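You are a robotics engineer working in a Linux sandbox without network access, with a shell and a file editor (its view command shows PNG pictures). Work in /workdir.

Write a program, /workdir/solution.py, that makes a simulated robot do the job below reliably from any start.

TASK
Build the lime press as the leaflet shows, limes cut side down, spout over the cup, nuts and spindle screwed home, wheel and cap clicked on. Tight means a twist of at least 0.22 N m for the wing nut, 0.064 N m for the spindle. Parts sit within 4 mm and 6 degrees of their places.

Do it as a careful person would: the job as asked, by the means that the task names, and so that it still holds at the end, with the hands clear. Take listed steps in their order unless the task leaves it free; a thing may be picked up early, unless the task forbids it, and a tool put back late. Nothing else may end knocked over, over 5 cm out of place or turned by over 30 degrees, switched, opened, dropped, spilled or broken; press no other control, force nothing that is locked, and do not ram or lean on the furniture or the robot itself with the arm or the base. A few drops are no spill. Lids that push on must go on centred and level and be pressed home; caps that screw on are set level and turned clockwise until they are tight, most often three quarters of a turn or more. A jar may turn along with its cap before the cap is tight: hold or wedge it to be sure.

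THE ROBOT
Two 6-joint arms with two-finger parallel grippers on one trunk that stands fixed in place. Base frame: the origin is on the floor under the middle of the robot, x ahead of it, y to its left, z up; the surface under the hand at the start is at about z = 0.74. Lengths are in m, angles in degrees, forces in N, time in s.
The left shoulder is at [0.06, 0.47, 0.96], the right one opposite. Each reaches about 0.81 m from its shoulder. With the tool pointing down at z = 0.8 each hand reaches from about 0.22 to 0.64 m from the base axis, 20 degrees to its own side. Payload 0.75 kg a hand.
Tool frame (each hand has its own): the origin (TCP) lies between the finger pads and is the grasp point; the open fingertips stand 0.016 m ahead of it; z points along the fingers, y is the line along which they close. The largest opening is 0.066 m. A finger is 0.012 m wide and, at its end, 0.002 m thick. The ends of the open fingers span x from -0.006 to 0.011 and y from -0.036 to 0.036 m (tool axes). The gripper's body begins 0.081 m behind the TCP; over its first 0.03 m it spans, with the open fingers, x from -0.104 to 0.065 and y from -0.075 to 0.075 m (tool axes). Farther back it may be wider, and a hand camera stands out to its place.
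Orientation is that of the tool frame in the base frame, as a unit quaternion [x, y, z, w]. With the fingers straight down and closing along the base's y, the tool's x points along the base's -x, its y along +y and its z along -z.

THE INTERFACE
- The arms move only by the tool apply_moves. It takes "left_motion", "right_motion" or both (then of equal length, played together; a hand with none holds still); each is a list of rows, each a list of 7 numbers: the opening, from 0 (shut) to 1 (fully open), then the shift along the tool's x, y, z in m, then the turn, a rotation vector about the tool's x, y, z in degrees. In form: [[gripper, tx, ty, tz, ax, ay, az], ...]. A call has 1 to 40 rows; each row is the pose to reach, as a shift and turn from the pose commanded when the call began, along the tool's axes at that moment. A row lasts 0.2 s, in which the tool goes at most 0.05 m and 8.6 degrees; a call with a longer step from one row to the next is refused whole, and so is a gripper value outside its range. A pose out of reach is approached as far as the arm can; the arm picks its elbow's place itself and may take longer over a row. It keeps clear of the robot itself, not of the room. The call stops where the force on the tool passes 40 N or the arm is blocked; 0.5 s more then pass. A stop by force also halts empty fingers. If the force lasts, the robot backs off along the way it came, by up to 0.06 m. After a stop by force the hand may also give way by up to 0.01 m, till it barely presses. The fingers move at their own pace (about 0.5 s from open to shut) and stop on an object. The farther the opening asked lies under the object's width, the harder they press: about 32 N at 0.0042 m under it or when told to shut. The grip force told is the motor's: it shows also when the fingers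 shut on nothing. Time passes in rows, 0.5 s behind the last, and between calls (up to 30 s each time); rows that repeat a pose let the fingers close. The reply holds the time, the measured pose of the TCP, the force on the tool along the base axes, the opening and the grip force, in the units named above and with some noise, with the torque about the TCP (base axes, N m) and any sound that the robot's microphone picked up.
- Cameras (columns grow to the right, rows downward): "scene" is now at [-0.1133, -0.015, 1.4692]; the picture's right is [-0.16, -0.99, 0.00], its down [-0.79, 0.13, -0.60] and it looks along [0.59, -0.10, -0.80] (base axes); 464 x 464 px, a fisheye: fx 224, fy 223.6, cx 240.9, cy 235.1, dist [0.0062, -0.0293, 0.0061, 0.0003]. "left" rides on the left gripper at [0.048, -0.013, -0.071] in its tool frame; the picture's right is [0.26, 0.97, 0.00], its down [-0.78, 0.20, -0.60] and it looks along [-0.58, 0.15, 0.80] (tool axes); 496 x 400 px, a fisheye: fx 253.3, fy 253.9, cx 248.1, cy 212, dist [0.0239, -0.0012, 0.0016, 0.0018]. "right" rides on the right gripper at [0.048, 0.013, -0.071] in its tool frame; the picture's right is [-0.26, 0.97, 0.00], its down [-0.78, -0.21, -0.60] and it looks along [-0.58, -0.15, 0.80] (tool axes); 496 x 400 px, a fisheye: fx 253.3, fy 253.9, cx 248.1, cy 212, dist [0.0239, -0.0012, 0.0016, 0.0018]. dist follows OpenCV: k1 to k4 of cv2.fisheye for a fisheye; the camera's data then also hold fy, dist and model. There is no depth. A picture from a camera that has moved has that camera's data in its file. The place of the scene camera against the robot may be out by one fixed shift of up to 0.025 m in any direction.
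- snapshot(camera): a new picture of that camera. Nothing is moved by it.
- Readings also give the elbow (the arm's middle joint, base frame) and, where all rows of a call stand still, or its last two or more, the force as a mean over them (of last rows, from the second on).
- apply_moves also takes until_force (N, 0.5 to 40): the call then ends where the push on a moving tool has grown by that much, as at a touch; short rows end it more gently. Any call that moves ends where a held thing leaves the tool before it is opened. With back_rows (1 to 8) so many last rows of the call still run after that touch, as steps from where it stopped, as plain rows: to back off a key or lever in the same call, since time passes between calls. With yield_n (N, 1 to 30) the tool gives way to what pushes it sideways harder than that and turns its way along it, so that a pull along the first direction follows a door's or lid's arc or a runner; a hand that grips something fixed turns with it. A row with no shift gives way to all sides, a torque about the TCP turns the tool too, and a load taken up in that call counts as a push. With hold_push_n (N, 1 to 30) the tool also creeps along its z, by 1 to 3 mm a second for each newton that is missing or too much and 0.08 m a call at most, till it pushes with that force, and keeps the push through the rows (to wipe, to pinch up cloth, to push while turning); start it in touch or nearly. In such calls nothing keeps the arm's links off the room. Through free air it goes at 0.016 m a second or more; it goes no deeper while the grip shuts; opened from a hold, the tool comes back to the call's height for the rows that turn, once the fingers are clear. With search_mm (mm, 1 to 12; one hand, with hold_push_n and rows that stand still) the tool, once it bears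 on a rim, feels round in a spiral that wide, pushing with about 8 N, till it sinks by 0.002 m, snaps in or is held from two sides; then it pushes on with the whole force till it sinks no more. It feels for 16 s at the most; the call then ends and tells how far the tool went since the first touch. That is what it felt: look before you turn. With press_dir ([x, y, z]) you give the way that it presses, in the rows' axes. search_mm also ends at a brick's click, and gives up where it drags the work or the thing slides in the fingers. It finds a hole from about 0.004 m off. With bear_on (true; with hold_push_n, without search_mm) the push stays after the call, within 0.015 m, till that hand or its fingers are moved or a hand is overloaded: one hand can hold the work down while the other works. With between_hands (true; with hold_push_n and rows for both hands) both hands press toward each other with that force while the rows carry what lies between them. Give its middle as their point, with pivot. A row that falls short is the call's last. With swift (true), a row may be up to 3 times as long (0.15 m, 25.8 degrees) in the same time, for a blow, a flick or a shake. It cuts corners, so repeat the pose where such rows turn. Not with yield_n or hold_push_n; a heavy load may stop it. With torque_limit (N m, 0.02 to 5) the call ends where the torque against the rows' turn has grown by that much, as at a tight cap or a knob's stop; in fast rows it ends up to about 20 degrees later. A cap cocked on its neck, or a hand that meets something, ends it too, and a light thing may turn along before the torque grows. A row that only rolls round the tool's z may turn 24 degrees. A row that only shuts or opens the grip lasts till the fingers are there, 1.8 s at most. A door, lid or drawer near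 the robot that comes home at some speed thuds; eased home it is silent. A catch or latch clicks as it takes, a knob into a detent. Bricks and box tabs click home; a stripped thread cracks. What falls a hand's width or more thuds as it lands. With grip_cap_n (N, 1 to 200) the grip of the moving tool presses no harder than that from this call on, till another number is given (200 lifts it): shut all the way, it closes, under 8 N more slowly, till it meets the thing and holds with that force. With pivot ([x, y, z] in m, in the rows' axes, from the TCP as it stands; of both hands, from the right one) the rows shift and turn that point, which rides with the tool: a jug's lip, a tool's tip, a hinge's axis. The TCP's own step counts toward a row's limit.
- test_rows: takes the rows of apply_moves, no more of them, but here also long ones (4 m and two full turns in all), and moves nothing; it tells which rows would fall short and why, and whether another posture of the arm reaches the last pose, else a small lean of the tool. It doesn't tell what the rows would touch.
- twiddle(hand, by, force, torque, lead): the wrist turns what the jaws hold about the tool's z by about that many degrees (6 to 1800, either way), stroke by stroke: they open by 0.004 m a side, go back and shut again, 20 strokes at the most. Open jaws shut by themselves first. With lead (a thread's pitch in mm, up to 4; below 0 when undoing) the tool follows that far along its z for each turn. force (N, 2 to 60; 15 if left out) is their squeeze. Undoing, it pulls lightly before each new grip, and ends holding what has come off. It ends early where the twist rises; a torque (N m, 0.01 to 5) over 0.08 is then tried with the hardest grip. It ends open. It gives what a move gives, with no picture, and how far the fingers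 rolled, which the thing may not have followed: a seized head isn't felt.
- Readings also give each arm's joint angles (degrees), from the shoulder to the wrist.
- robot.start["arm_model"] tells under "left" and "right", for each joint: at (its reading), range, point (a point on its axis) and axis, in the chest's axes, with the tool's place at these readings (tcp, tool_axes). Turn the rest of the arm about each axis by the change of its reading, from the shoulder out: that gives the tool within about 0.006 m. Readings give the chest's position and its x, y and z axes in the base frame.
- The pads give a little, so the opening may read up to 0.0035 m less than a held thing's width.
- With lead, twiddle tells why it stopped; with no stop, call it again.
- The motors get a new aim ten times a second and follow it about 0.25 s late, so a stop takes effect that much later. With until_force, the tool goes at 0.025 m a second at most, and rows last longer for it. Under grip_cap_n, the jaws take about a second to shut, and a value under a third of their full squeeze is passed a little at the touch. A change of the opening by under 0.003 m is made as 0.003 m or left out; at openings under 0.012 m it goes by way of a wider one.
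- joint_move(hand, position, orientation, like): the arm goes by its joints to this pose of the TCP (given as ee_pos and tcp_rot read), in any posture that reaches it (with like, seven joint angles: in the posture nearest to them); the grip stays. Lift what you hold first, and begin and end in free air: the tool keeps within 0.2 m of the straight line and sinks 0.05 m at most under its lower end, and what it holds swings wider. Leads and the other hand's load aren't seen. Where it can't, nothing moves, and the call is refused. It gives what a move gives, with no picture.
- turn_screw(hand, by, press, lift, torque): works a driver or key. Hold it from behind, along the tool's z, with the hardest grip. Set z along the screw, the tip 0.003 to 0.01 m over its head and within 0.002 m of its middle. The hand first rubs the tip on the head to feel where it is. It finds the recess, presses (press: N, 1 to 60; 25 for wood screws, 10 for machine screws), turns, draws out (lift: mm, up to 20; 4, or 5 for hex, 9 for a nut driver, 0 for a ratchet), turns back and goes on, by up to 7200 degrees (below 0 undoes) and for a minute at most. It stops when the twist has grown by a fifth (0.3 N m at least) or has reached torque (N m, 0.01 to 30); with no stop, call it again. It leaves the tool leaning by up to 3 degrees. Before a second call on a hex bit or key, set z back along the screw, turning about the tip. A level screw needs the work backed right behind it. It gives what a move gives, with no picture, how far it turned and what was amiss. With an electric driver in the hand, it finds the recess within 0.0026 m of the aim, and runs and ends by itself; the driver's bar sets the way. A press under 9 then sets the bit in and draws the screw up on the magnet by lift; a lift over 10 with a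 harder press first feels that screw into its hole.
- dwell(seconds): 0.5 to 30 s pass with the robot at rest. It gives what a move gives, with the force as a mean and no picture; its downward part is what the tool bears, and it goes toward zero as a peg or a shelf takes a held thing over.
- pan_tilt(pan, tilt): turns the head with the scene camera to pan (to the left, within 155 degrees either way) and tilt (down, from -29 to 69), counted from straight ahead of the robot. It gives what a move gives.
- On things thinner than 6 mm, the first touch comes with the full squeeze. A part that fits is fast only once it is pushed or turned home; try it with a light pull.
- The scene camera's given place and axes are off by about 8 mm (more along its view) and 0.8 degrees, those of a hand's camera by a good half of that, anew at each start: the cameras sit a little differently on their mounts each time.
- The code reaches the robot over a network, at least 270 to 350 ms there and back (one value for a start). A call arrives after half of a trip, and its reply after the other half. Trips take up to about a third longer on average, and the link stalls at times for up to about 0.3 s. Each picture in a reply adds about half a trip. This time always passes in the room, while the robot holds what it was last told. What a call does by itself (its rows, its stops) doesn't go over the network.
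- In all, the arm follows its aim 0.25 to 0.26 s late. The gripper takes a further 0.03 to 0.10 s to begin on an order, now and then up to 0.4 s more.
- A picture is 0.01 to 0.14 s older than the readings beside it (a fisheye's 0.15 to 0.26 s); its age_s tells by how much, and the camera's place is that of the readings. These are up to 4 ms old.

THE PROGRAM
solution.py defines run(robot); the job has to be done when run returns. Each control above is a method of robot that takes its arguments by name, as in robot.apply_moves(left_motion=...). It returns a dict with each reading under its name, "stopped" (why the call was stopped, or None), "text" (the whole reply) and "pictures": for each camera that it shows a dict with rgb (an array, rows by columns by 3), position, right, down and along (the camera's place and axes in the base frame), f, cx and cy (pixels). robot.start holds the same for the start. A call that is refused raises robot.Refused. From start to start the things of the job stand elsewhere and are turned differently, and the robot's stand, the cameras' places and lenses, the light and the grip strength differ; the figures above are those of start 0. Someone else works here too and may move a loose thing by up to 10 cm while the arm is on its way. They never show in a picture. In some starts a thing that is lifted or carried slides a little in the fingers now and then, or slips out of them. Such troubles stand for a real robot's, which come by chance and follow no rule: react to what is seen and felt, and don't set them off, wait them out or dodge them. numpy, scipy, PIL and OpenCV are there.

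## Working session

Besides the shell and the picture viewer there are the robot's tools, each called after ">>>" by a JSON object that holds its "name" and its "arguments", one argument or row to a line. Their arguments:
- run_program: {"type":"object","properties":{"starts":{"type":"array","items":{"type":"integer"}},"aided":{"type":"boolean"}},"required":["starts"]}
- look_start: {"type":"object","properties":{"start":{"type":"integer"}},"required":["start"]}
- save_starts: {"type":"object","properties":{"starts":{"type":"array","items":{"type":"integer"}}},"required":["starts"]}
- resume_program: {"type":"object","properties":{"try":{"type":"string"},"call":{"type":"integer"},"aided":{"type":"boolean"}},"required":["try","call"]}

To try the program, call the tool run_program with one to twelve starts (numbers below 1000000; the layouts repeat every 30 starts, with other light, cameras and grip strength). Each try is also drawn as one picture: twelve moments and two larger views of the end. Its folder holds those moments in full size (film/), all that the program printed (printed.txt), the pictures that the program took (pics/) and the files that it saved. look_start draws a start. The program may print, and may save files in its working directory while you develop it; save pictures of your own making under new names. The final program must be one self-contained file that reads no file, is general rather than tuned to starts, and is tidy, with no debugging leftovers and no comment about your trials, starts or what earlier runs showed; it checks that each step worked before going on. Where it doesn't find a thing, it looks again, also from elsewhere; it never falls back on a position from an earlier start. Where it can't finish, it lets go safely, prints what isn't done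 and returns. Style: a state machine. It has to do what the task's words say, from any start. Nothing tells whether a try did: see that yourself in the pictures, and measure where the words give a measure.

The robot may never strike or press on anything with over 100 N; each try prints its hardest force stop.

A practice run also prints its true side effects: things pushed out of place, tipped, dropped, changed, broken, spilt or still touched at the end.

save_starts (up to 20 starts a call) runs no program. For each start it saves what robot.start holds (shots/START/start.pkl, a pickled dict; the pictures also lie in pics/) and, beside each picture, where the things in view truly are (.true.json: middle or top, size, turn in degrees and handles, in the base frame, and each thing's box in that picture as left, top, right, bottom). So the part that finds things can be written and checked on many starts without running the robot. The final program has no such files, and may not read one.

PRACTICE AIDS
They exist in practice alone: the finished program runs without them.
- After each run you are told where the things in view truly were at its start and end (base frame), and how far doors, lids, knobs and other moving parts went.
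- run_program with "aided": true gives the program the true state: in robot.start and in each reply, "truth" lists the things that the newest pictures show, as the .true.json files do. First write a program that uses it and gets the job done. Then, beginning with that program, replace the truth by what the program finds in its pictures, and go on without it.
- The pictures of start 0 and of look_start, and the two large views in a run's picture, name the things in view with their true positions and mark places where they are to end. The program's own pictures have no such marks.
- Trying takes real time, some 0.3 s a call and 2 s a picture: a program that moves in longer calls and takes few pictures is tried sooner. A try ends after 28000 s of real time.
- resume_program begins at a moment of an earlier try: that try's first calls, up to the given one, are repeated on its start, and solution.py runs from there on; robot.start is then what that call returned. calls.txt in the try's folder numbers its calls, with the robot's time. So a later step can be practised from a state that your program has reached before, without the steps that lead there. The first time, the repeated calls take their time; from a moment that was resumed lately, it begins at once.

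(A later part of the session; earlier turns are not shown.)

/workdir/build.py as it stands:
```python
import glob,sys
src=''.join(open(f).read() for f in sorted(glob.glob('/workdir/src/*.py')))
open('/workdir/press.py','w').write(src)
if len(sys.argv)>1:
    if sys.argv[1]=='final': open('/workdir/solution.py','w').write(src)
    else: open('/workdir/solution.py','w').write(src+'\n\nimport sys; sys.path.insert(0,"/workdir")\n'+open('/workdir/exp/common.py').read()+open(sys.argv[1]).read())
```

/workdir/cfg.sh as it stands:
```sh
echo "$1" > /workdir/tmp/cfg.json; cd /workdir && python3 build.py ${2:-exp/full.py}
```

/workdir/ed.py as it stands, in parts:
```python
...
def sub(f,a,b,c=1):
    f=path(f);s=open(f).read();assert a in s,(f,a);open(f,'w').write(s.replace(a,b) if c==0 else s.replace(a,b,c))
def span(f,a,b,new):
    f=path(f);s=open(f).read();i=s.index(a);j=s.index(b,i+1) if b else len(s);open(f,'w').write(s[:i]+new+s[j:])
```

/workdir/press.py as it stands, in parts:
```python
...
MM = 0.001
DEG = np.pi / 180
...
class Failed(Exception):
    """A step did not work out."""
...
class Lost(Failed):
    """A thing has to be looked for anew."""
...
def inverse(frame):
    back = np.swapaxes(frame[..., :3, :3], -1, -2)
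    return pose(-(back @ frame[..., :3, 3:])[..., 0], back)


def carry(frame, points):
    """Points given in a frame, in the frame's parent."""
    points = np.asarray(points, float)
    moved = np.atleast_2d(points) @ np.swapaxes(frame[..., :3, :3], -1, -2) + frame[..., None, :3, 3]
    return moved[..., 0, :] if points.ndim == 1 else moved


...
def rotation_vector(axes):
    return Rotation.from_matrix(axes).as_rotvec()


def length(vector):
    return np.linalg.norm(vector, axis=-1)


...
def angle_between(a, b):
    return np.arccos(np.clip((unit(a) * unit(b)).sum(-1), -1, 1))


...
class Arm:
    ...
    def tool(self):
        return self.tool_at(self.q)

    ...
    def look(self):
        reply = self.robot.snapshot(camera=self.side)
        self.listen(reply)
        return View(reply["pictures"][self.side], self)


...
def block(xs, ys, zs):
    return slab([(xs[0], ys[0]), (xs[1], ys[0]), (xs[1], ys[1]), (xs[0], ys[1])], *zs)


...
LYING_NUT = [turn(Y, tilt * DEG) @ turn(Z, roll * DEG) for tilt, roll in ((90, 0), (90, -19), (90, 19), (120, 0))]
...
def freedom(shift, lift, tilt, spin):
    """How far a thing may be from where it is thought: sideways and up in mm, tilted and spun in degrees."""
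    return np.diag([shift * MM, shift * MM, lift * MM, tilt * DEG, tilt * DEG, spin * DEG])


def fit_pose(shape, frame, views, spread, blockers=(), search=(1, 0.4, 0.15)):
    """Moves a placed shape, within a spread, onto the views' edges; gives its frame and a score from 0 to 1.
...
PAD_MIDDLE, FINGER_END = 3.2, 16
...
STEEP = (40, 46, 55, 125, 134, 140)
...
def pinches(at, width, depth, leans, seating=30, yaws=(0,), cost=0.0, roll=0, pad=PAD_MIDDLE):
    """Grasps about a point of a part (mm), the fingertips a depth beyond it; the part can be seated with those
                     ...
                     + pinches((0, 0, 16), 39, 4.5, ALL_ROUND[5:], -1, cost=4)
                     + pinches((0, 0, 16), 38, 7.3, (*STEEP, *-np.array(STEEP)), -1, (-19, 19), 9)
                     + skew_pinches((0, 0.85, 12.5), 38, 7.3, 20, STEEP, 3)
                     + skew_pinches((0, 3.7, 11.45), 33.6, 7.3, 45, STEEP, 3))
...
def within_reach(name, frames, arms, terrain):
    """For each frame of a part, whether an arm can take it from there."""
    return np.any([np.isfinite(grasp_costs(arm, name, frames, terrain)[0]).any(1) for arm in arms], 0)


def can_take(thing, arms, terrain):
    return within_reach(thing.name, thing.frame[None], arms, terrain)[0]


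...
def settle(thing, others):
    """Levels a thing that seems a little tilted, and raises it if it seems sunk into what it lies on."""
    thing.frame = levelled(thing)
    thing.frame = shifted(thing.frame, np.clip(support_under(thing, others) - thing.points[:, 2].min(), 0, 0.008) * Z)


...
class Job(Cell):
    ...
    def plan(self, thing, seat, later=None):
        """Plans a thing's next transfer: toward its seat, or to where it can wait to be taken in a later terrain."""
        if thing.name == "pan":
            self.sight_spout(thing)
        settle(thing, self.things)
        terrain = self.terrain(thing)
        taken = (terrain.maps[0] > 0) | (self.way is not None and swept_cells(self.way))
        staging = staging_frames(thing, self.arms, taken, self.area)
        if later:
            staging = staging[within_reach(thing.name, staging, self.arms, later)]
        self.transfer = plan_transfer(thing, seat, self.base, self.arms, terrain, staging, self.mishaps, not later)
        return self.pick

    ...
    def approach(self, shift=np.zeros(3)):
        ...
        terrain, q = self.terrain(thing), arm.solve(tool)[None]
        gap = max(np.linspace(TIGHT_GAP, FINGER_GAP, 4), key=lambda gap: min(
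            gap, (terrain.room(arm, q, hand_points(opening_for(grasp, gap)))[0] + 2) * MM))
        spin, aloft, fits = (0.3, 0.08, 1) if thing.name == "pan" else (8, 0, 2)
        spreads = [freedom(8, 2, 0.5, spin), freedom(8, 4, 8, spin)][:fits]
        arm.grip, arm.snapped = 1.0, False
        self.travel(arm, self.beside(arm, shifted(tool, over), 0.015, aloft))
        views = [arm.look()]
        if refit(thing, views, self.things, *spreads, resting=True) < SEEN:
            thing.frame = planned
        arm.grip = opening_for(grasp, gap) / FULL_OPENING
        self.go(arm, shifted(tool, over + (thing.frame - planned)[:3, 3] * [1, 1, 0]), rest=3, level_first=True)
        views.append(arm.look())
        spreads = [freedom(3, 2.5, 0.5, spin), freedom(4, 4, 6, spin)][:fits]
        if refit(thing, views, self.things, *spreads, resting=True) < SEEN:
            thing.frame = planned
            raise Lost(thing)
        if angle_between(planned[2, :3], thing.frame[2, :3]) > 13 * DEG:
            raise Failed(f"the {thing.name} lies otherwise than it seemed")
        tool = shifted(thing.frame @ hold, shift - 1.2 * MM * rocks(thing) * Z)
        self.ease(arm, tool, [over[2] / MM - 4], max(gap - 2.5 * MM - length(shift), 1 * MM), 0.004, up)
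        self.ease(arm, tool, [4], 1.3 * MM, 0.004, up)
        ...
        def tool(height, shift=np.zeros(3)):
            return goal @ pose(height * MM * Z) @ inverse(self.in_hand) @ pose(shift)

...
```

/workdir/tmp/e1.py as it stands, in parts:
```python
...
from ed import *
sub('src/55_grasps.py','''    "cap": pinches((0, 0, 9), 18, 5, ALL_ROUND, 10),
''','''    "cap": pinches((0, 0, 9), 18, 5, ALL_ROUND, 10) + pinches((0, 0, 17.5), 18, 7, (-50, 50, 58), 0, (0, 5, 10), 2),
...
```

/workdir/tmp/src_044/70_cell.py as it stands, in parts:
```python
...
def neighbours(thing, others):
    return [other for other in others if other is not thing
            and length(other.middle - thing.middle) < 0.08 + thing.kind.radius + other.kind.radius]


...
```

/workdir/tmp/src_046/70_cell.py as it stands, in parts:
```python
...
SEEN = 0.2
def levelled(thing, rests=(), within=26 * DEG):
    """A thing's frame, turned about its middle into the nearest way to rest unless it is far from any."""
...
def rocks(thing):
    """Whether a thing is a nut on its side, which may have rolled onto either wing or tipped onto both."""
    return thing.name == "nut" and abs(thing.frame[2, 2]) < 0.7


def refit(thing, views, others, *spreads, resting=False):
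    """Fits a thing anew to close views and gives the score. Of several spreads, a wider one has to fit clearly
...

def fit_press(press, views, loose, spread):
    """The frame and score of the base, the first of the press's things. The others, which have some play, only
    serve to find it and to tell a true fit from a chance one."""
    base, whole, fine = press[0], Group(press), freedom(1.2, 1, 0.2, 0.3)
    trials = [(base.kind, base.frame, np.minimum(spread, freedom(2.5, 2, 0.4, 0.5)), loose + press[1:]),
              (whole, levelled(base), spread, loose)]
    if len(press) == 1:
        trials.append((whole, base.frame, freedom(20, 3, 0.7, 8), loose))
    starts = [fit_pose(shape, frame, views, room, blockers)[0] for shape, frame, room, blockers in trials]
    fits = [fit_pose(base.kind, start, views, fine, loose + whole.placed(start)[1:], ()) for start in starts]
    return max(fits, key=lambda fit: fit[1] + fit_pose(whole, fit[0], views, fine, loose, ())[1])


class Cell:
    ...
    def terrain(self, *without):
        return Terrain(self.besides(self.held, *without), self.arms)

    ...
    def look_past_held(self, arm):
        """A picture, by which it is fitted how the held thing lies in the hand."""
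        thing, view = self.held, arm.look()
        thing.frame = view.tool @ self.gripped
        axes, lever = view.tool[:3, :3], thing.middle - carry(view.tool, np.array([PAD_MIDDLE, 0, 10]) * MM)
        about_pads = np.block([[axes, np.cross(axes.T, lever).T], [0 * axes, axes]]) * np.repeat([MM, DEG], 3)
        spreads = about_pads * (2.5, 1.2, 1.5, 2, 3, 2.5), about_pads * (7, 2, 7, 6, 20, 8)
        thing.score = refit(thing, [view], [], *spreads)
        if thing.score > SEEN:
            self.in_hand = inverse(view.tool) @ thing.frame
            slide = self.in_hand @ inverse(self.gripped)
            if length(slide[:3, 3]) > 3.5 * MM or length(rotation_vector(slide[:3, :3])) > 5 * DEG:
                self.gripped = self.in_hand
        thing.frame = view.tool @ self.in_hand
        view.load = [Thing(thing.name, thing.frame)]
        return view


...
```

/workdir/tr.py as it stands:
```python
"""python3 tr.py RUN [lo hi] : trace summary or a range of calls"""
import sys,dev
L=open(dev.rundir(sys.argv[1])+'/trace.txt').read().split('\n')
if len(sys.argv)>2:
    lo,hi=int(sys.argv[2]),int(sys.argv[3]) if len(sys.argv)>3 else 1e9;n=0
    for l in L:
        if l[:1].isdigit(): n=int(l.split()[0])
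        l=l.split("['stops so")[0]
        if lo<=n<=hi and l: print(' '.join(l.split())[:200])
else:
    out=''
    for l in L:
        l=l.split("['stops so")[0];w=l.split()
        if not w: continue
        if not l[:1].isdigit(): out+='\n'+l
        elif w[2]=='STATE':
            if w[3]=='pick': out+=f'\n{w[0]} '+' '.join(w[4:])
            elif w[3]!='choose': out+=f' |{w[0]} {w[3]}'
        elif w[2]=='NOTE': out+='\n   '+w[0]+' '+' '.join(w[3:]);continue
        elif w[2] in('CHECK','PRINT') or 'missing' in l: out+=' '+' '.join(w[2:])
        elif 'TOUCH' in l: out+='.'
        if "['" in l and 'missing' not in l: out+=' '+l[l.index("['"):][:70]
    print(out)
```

View /workdir/tmp/a.png

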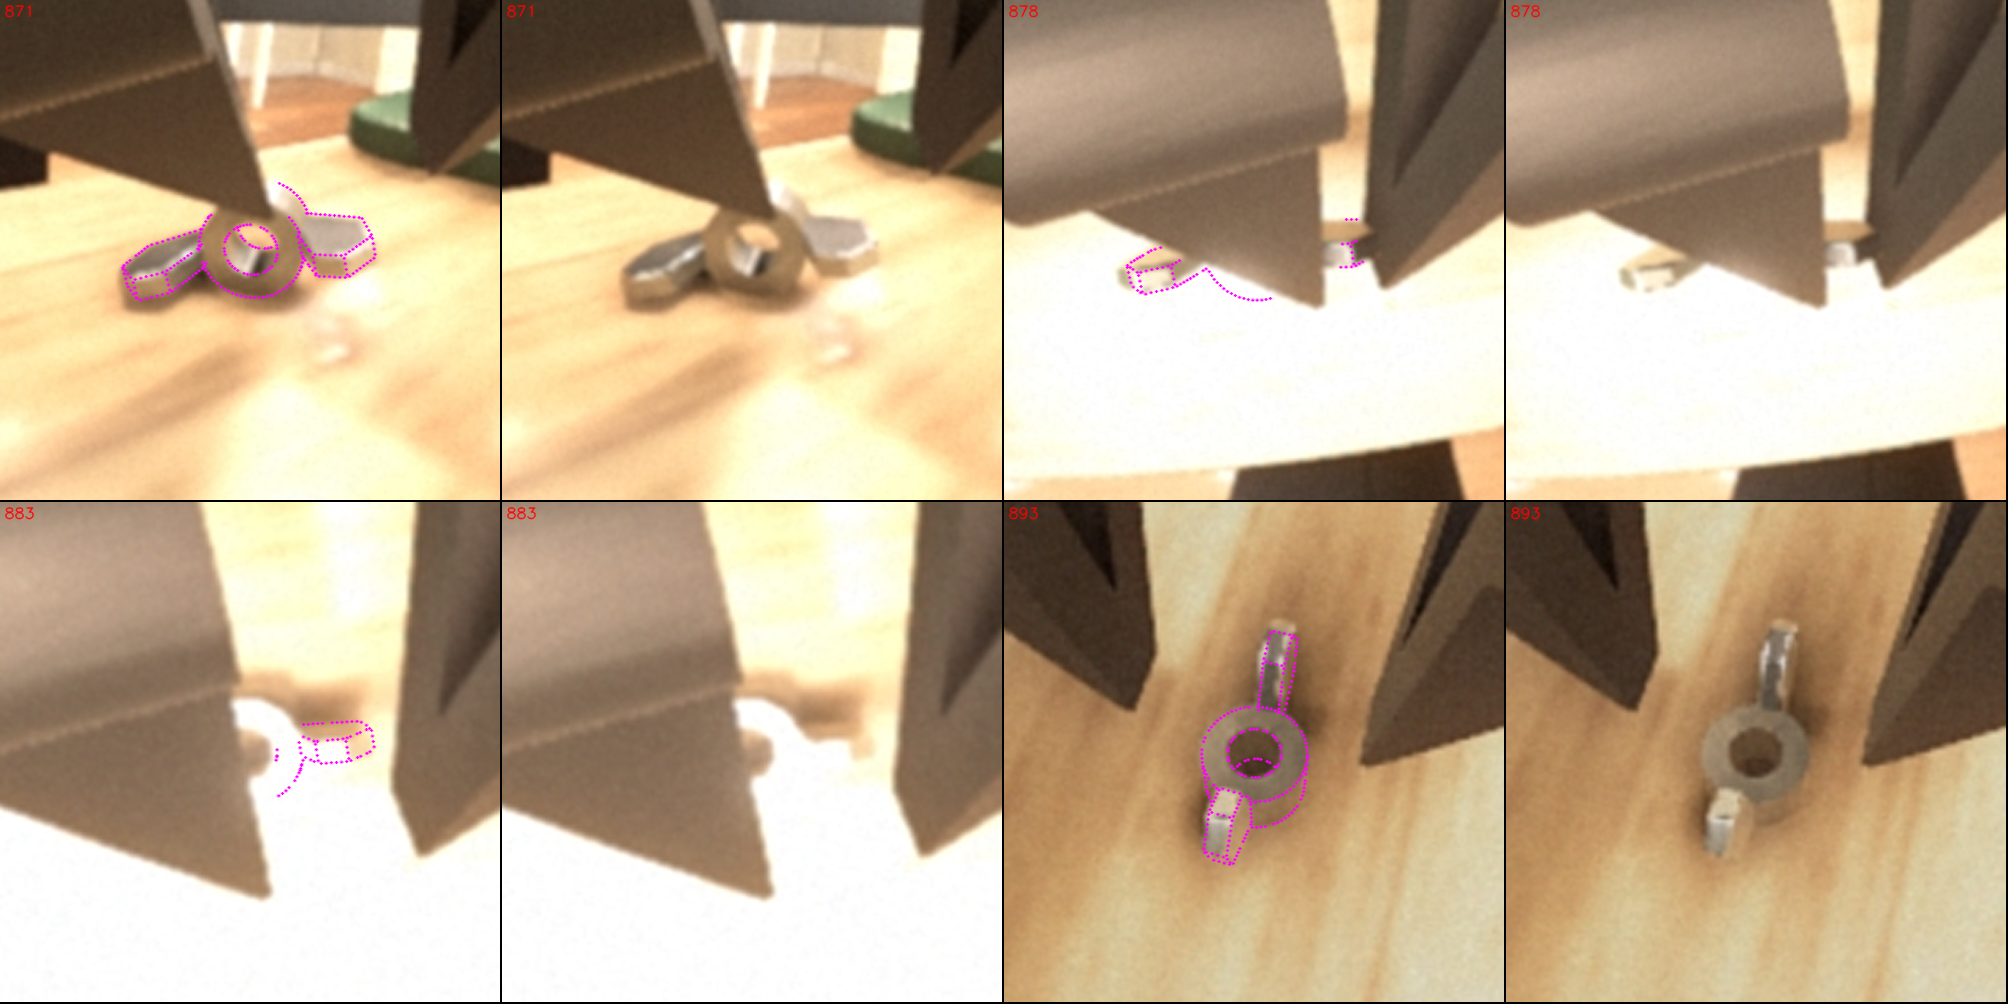

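```bash
cd /workdir && python3 - <<'E'
from ed import *
sub('55_grasps','''                     + pinches((0, 0, 16), 38, 7.3, (*STEEP, *-np.array(STEEP)), -1, (-19, 19), 9)
''','')
sub('70_cell','''def fit_press(''','''def is_gone(thing, view, others):
    """Whether a view that should show a thing's edges doesn't."""
    _, score = fit_pose(thing.kind, thing.frame, [view], freedom(1, 1, 0.3, 0.3), neighbours(thing, others), ())
    return 0 < score < SEEN / 2


def fit_press(''')
span('70_cell','''        """A picture, by which it is fitted how''','''        view.load = [''','''        """A picture, by which it is fitted how the held thing lies in the hand: as it was gripped, or has slid."""
        thing, view, fits = self.held, arm.look(), []
        slide = self.in_hand @ inverse(self.gripped)
        slid = length(slide[:3, 3]) > 3.5 * MM or length(rotation_vector(slide[:3, :3])) > 5 * DEG
        for grip in (self.gripped, self.in_hand)[:1 + slid]:
            thing.frame = view.tool @ grip
            axes, lever = view.tool[:3, :3], thing.middle - carry(view.tool, np.array([PAD_MIDDLE, 0, 10]) * MM)
            about_pads = np.block([[axes, np.cross(axes.T, lever).T], [0 * axes, axes]]) * np.repeat([MM, DEG], 3)
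            spreads = about_pads * (2.5, 1.2, 1.5, 2, 3, 2.5), about_pads * (7, 2, 7, 6, 20, 8)
            fits.append((refit(thing, [view], [], *spreads), thing.frame))
        thing.score, frame = max(fits, key=lambda fit: fit[0])
        if thing.score > SEEN:
            self.in_hand = inverse(view.tool) @ frame
        thing.frame = view.tool @ self.in_hand
''')
sub('80_job','''        """Plans a thing's next transfer: toward its seat, or to where it can wait to be taken in a later terrain."""
''','''        """Plans a thing's next transfer: toward its seat, or to where it can wait to be taken in a later terrain.
        A nut that no grasp fits as it lies is taken as if it lay otherwise; the closing fingers turn it."""
''')
sub('80_job','''        terrain = self.terrain(thing)
        taken = ''','''        terrain = self.terrain(thing)
        if rocks(thing):
            frames = np.array([thing.frame, *[levelled(thing, [rest], np.pi) for rest in LYING_NUT]])
            thing.frame = frames[within_reach(thing.name, frames, self.arms, terrain).argmax()]
        taken = ''')
sub('80_job','''        if refit(thing, views, self.things, *spreads, resting=True) < SEEN:
            thing.frame = planned
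            raise Lost(thing)
        if angle_between(planned[2, :3], thing.frame[2, :3]) > 13 * DEG:
            raise Failed(f"the {thing.name} lies otherwise than it seemed")
''','''        if refit(thing, views, self.things, *spreads, resting=True) < SEEN or is_gone(thing, views[1], self.things):
            thing.frame = planned
            raise Lost(thing)
        if angle_between(planned[2, :3], thing.frame[2, :3]) > 13 * DEG:
            if not rocks(thing) or can_take(thing, self.arms, terrain):
                raise Failed(f"the {thing.name} lies otherwise than it seemed")
            thing.frame = levelled(thing, [planned[:3, :3]], np.pi)
''')
E
grep -n "look_past_held(self" -A22 src/70_cell.py; awk 'length>120' src/*; cat ed.py; grep -n "rests or" src/70_cell.py
```

```text
241:    def look_past_held(self, arm):
242-        """A picture, by which it is fitted how the held thing lies in the hand: as it was gripped, or has slid."""
243-        thing, view, fits = self.held, arm.look(), []
244-        slide = self.in_hand @ inverse(self.gripped)
245-        slid = length(slide[:3, 3]) > 3.5 * MM or length(rotation_vector(slide[:3, :3])) > 5 * DEG
246-        for grip in (self.gripped, self.in_hand)[:1 + slid]:
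247-            thing.frame = view.tool @ grip
248-            axes, lever = view.tool[:3, :3], thing.middle - carry(view.tool, np.array([PAD_MIDDLE, 0, 10]) * MM)
249-            about_pads = np.block([[axes, np.cross(axes.T, lever).T], [0 * axes, axes]]) * np.repeat([MM, DEG], 3)
250-            spreads = about_pads * (2.5, 1.2, 1.5, 2, 3, 2.5), about_pads * (7, 2, 7, 6, 20, 8)
251-            fits.append((refit(thing, [view], [], *spreads), thing.frame))
252-        thing.score, frame = max(fits, key=lambda fit: fit[0])
253-        if thing.score > SEEN:
254-            self.in_hand = inverse(view.tool) @ frame
255-        thing.frame = view.tool @ self.in_hand
256-        view.load = [Thing(thing.name, thing.frame)]
257-        return view
258-
259-
260-def parking(arm):
261-    return pose((0.3, 0.4 * arm.sign, 1.03), pointing_down())
262-
263-
import glob
def path(f): return '/workdir/'+f if '.' in f else glob.glob(f'/workdir/src/*{f}*.py')[0]
def sub(f,a,b,c=1):
    f=path(f);s=open(f).read();assert a in s,(f,a);open(f,'w').write(s.replace(a,b) if c==0 else s.replace(a,b,c))
def span(f,a,b,new):
    f=path(f);s=open(f).read();i=s.index(a);j=s.index(b,i+1) if b else len(s);open(f,'w').write(s[:i]+new+s[j:])
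11:    rests = rests or thing.kind.rests + LYING_NUT * (thing.name == "nut")
```

```bash
cd /workdir && python3 - <<'E'
from ed import *
sub('80_job','''> 13 * DEG:
            if not rocks''','''> 13 * DEG:
            settle(thing, self.things)
            if not rocks''')
E
sed -n 1,80p exp/full.py | head -40; bash cfg.sh '{"troubles":6,"resume":["046.70",650],"state":"choose","set":{"suspect":null}}'; python3 mock.py | tail -5; python3 tr.py mock | tail -14 | cut -c1-200
```

```text
def run(robot):
    job,state,cfg=begin(robot)
    def stop(job,state):
        return state.__name__==cfg.get('at','insert') and job.transfer.thing.name==cfg.get('until') or job.troubles>cfg.get('troubles',99) or job.robot.n>cfg.get('calls',1e9)
    drive(job,state,stop)
    import resource
    print('clock',job.arms[0].reply['clock'],'calls',job.robot.n,'cpu',round(time.process_time()),'real',round(time.time()-T0),'MB',resource.getrusage(resource.RUSAGE_SELF).ru_maxrss//1024)
the press is built; the cap may not be quite home
clock 765.100000000003 calls 1050 cpu 50 real 49 MB 290

650 right nut stage w34 lean119. |660 put_down.
667 left nut stage w39 lean55. |677 put_down.
685 right nut stage w39 lean46. |695 put_down.
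702 left nut seat w17 lean0. |712 insert..... |725 screw |743 check CHECK nut [-0. -0. 0.] [ -0.2 -0. -63.4] True
748 left nut seat w17 lean0. |757 insert..... |769 screw |794 check CHECK nut [0. 0. 0.] [ 0.2 0.1 -85.6] True |799 centre
803 right spindle stage w28 lean70. |813 put_down.
820 left spindle seat w28 lean40. |830 insert............. |850 regrip. |860 screw |869 check CHECK spindle [0.1 0.1 0. ] [ 0.2 -0. -34.8] True
874 right wheel stage w56 lean0. |884 put_down.
891 left wheel seat w56 lean0. |901 insert.. |910 click |913 check CHECK wheel [-0. -0. 0.] [-0.2 0.1 0. ] True
917 right cap stage w18 lean0. |927 put_down.
934 left cap seat w18 lean0. |944 insert.. |953 click.. |959 press.... |969 check CHECK cap [-0. -0. 0.] [-0.2 0.1 0. ] False
973 left cap seat w18 lean0. |982 insert.. |991 click.. |997 press.... |1007 check CHECK cap [-0. -0. 0.] [-0.2 0.1 0. ] False
1011 left cap seat w18 lean0. |1020 insert.. |1029 click.. |1035 press.... |1045 check CHECK cap [-0. -0. 0.] [-0.2 0.1 0. ] True |1049 finish |1050 report PRINT the press is built the cap may not be 
```

```bash
cd /workdir && bash cfg.sh '{"troubles":14}' && cat tmp/cfg.json && rm -rf tmp/src_047 && cp -r src tmp/src_047
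```

```text
{"troubles":14}
```

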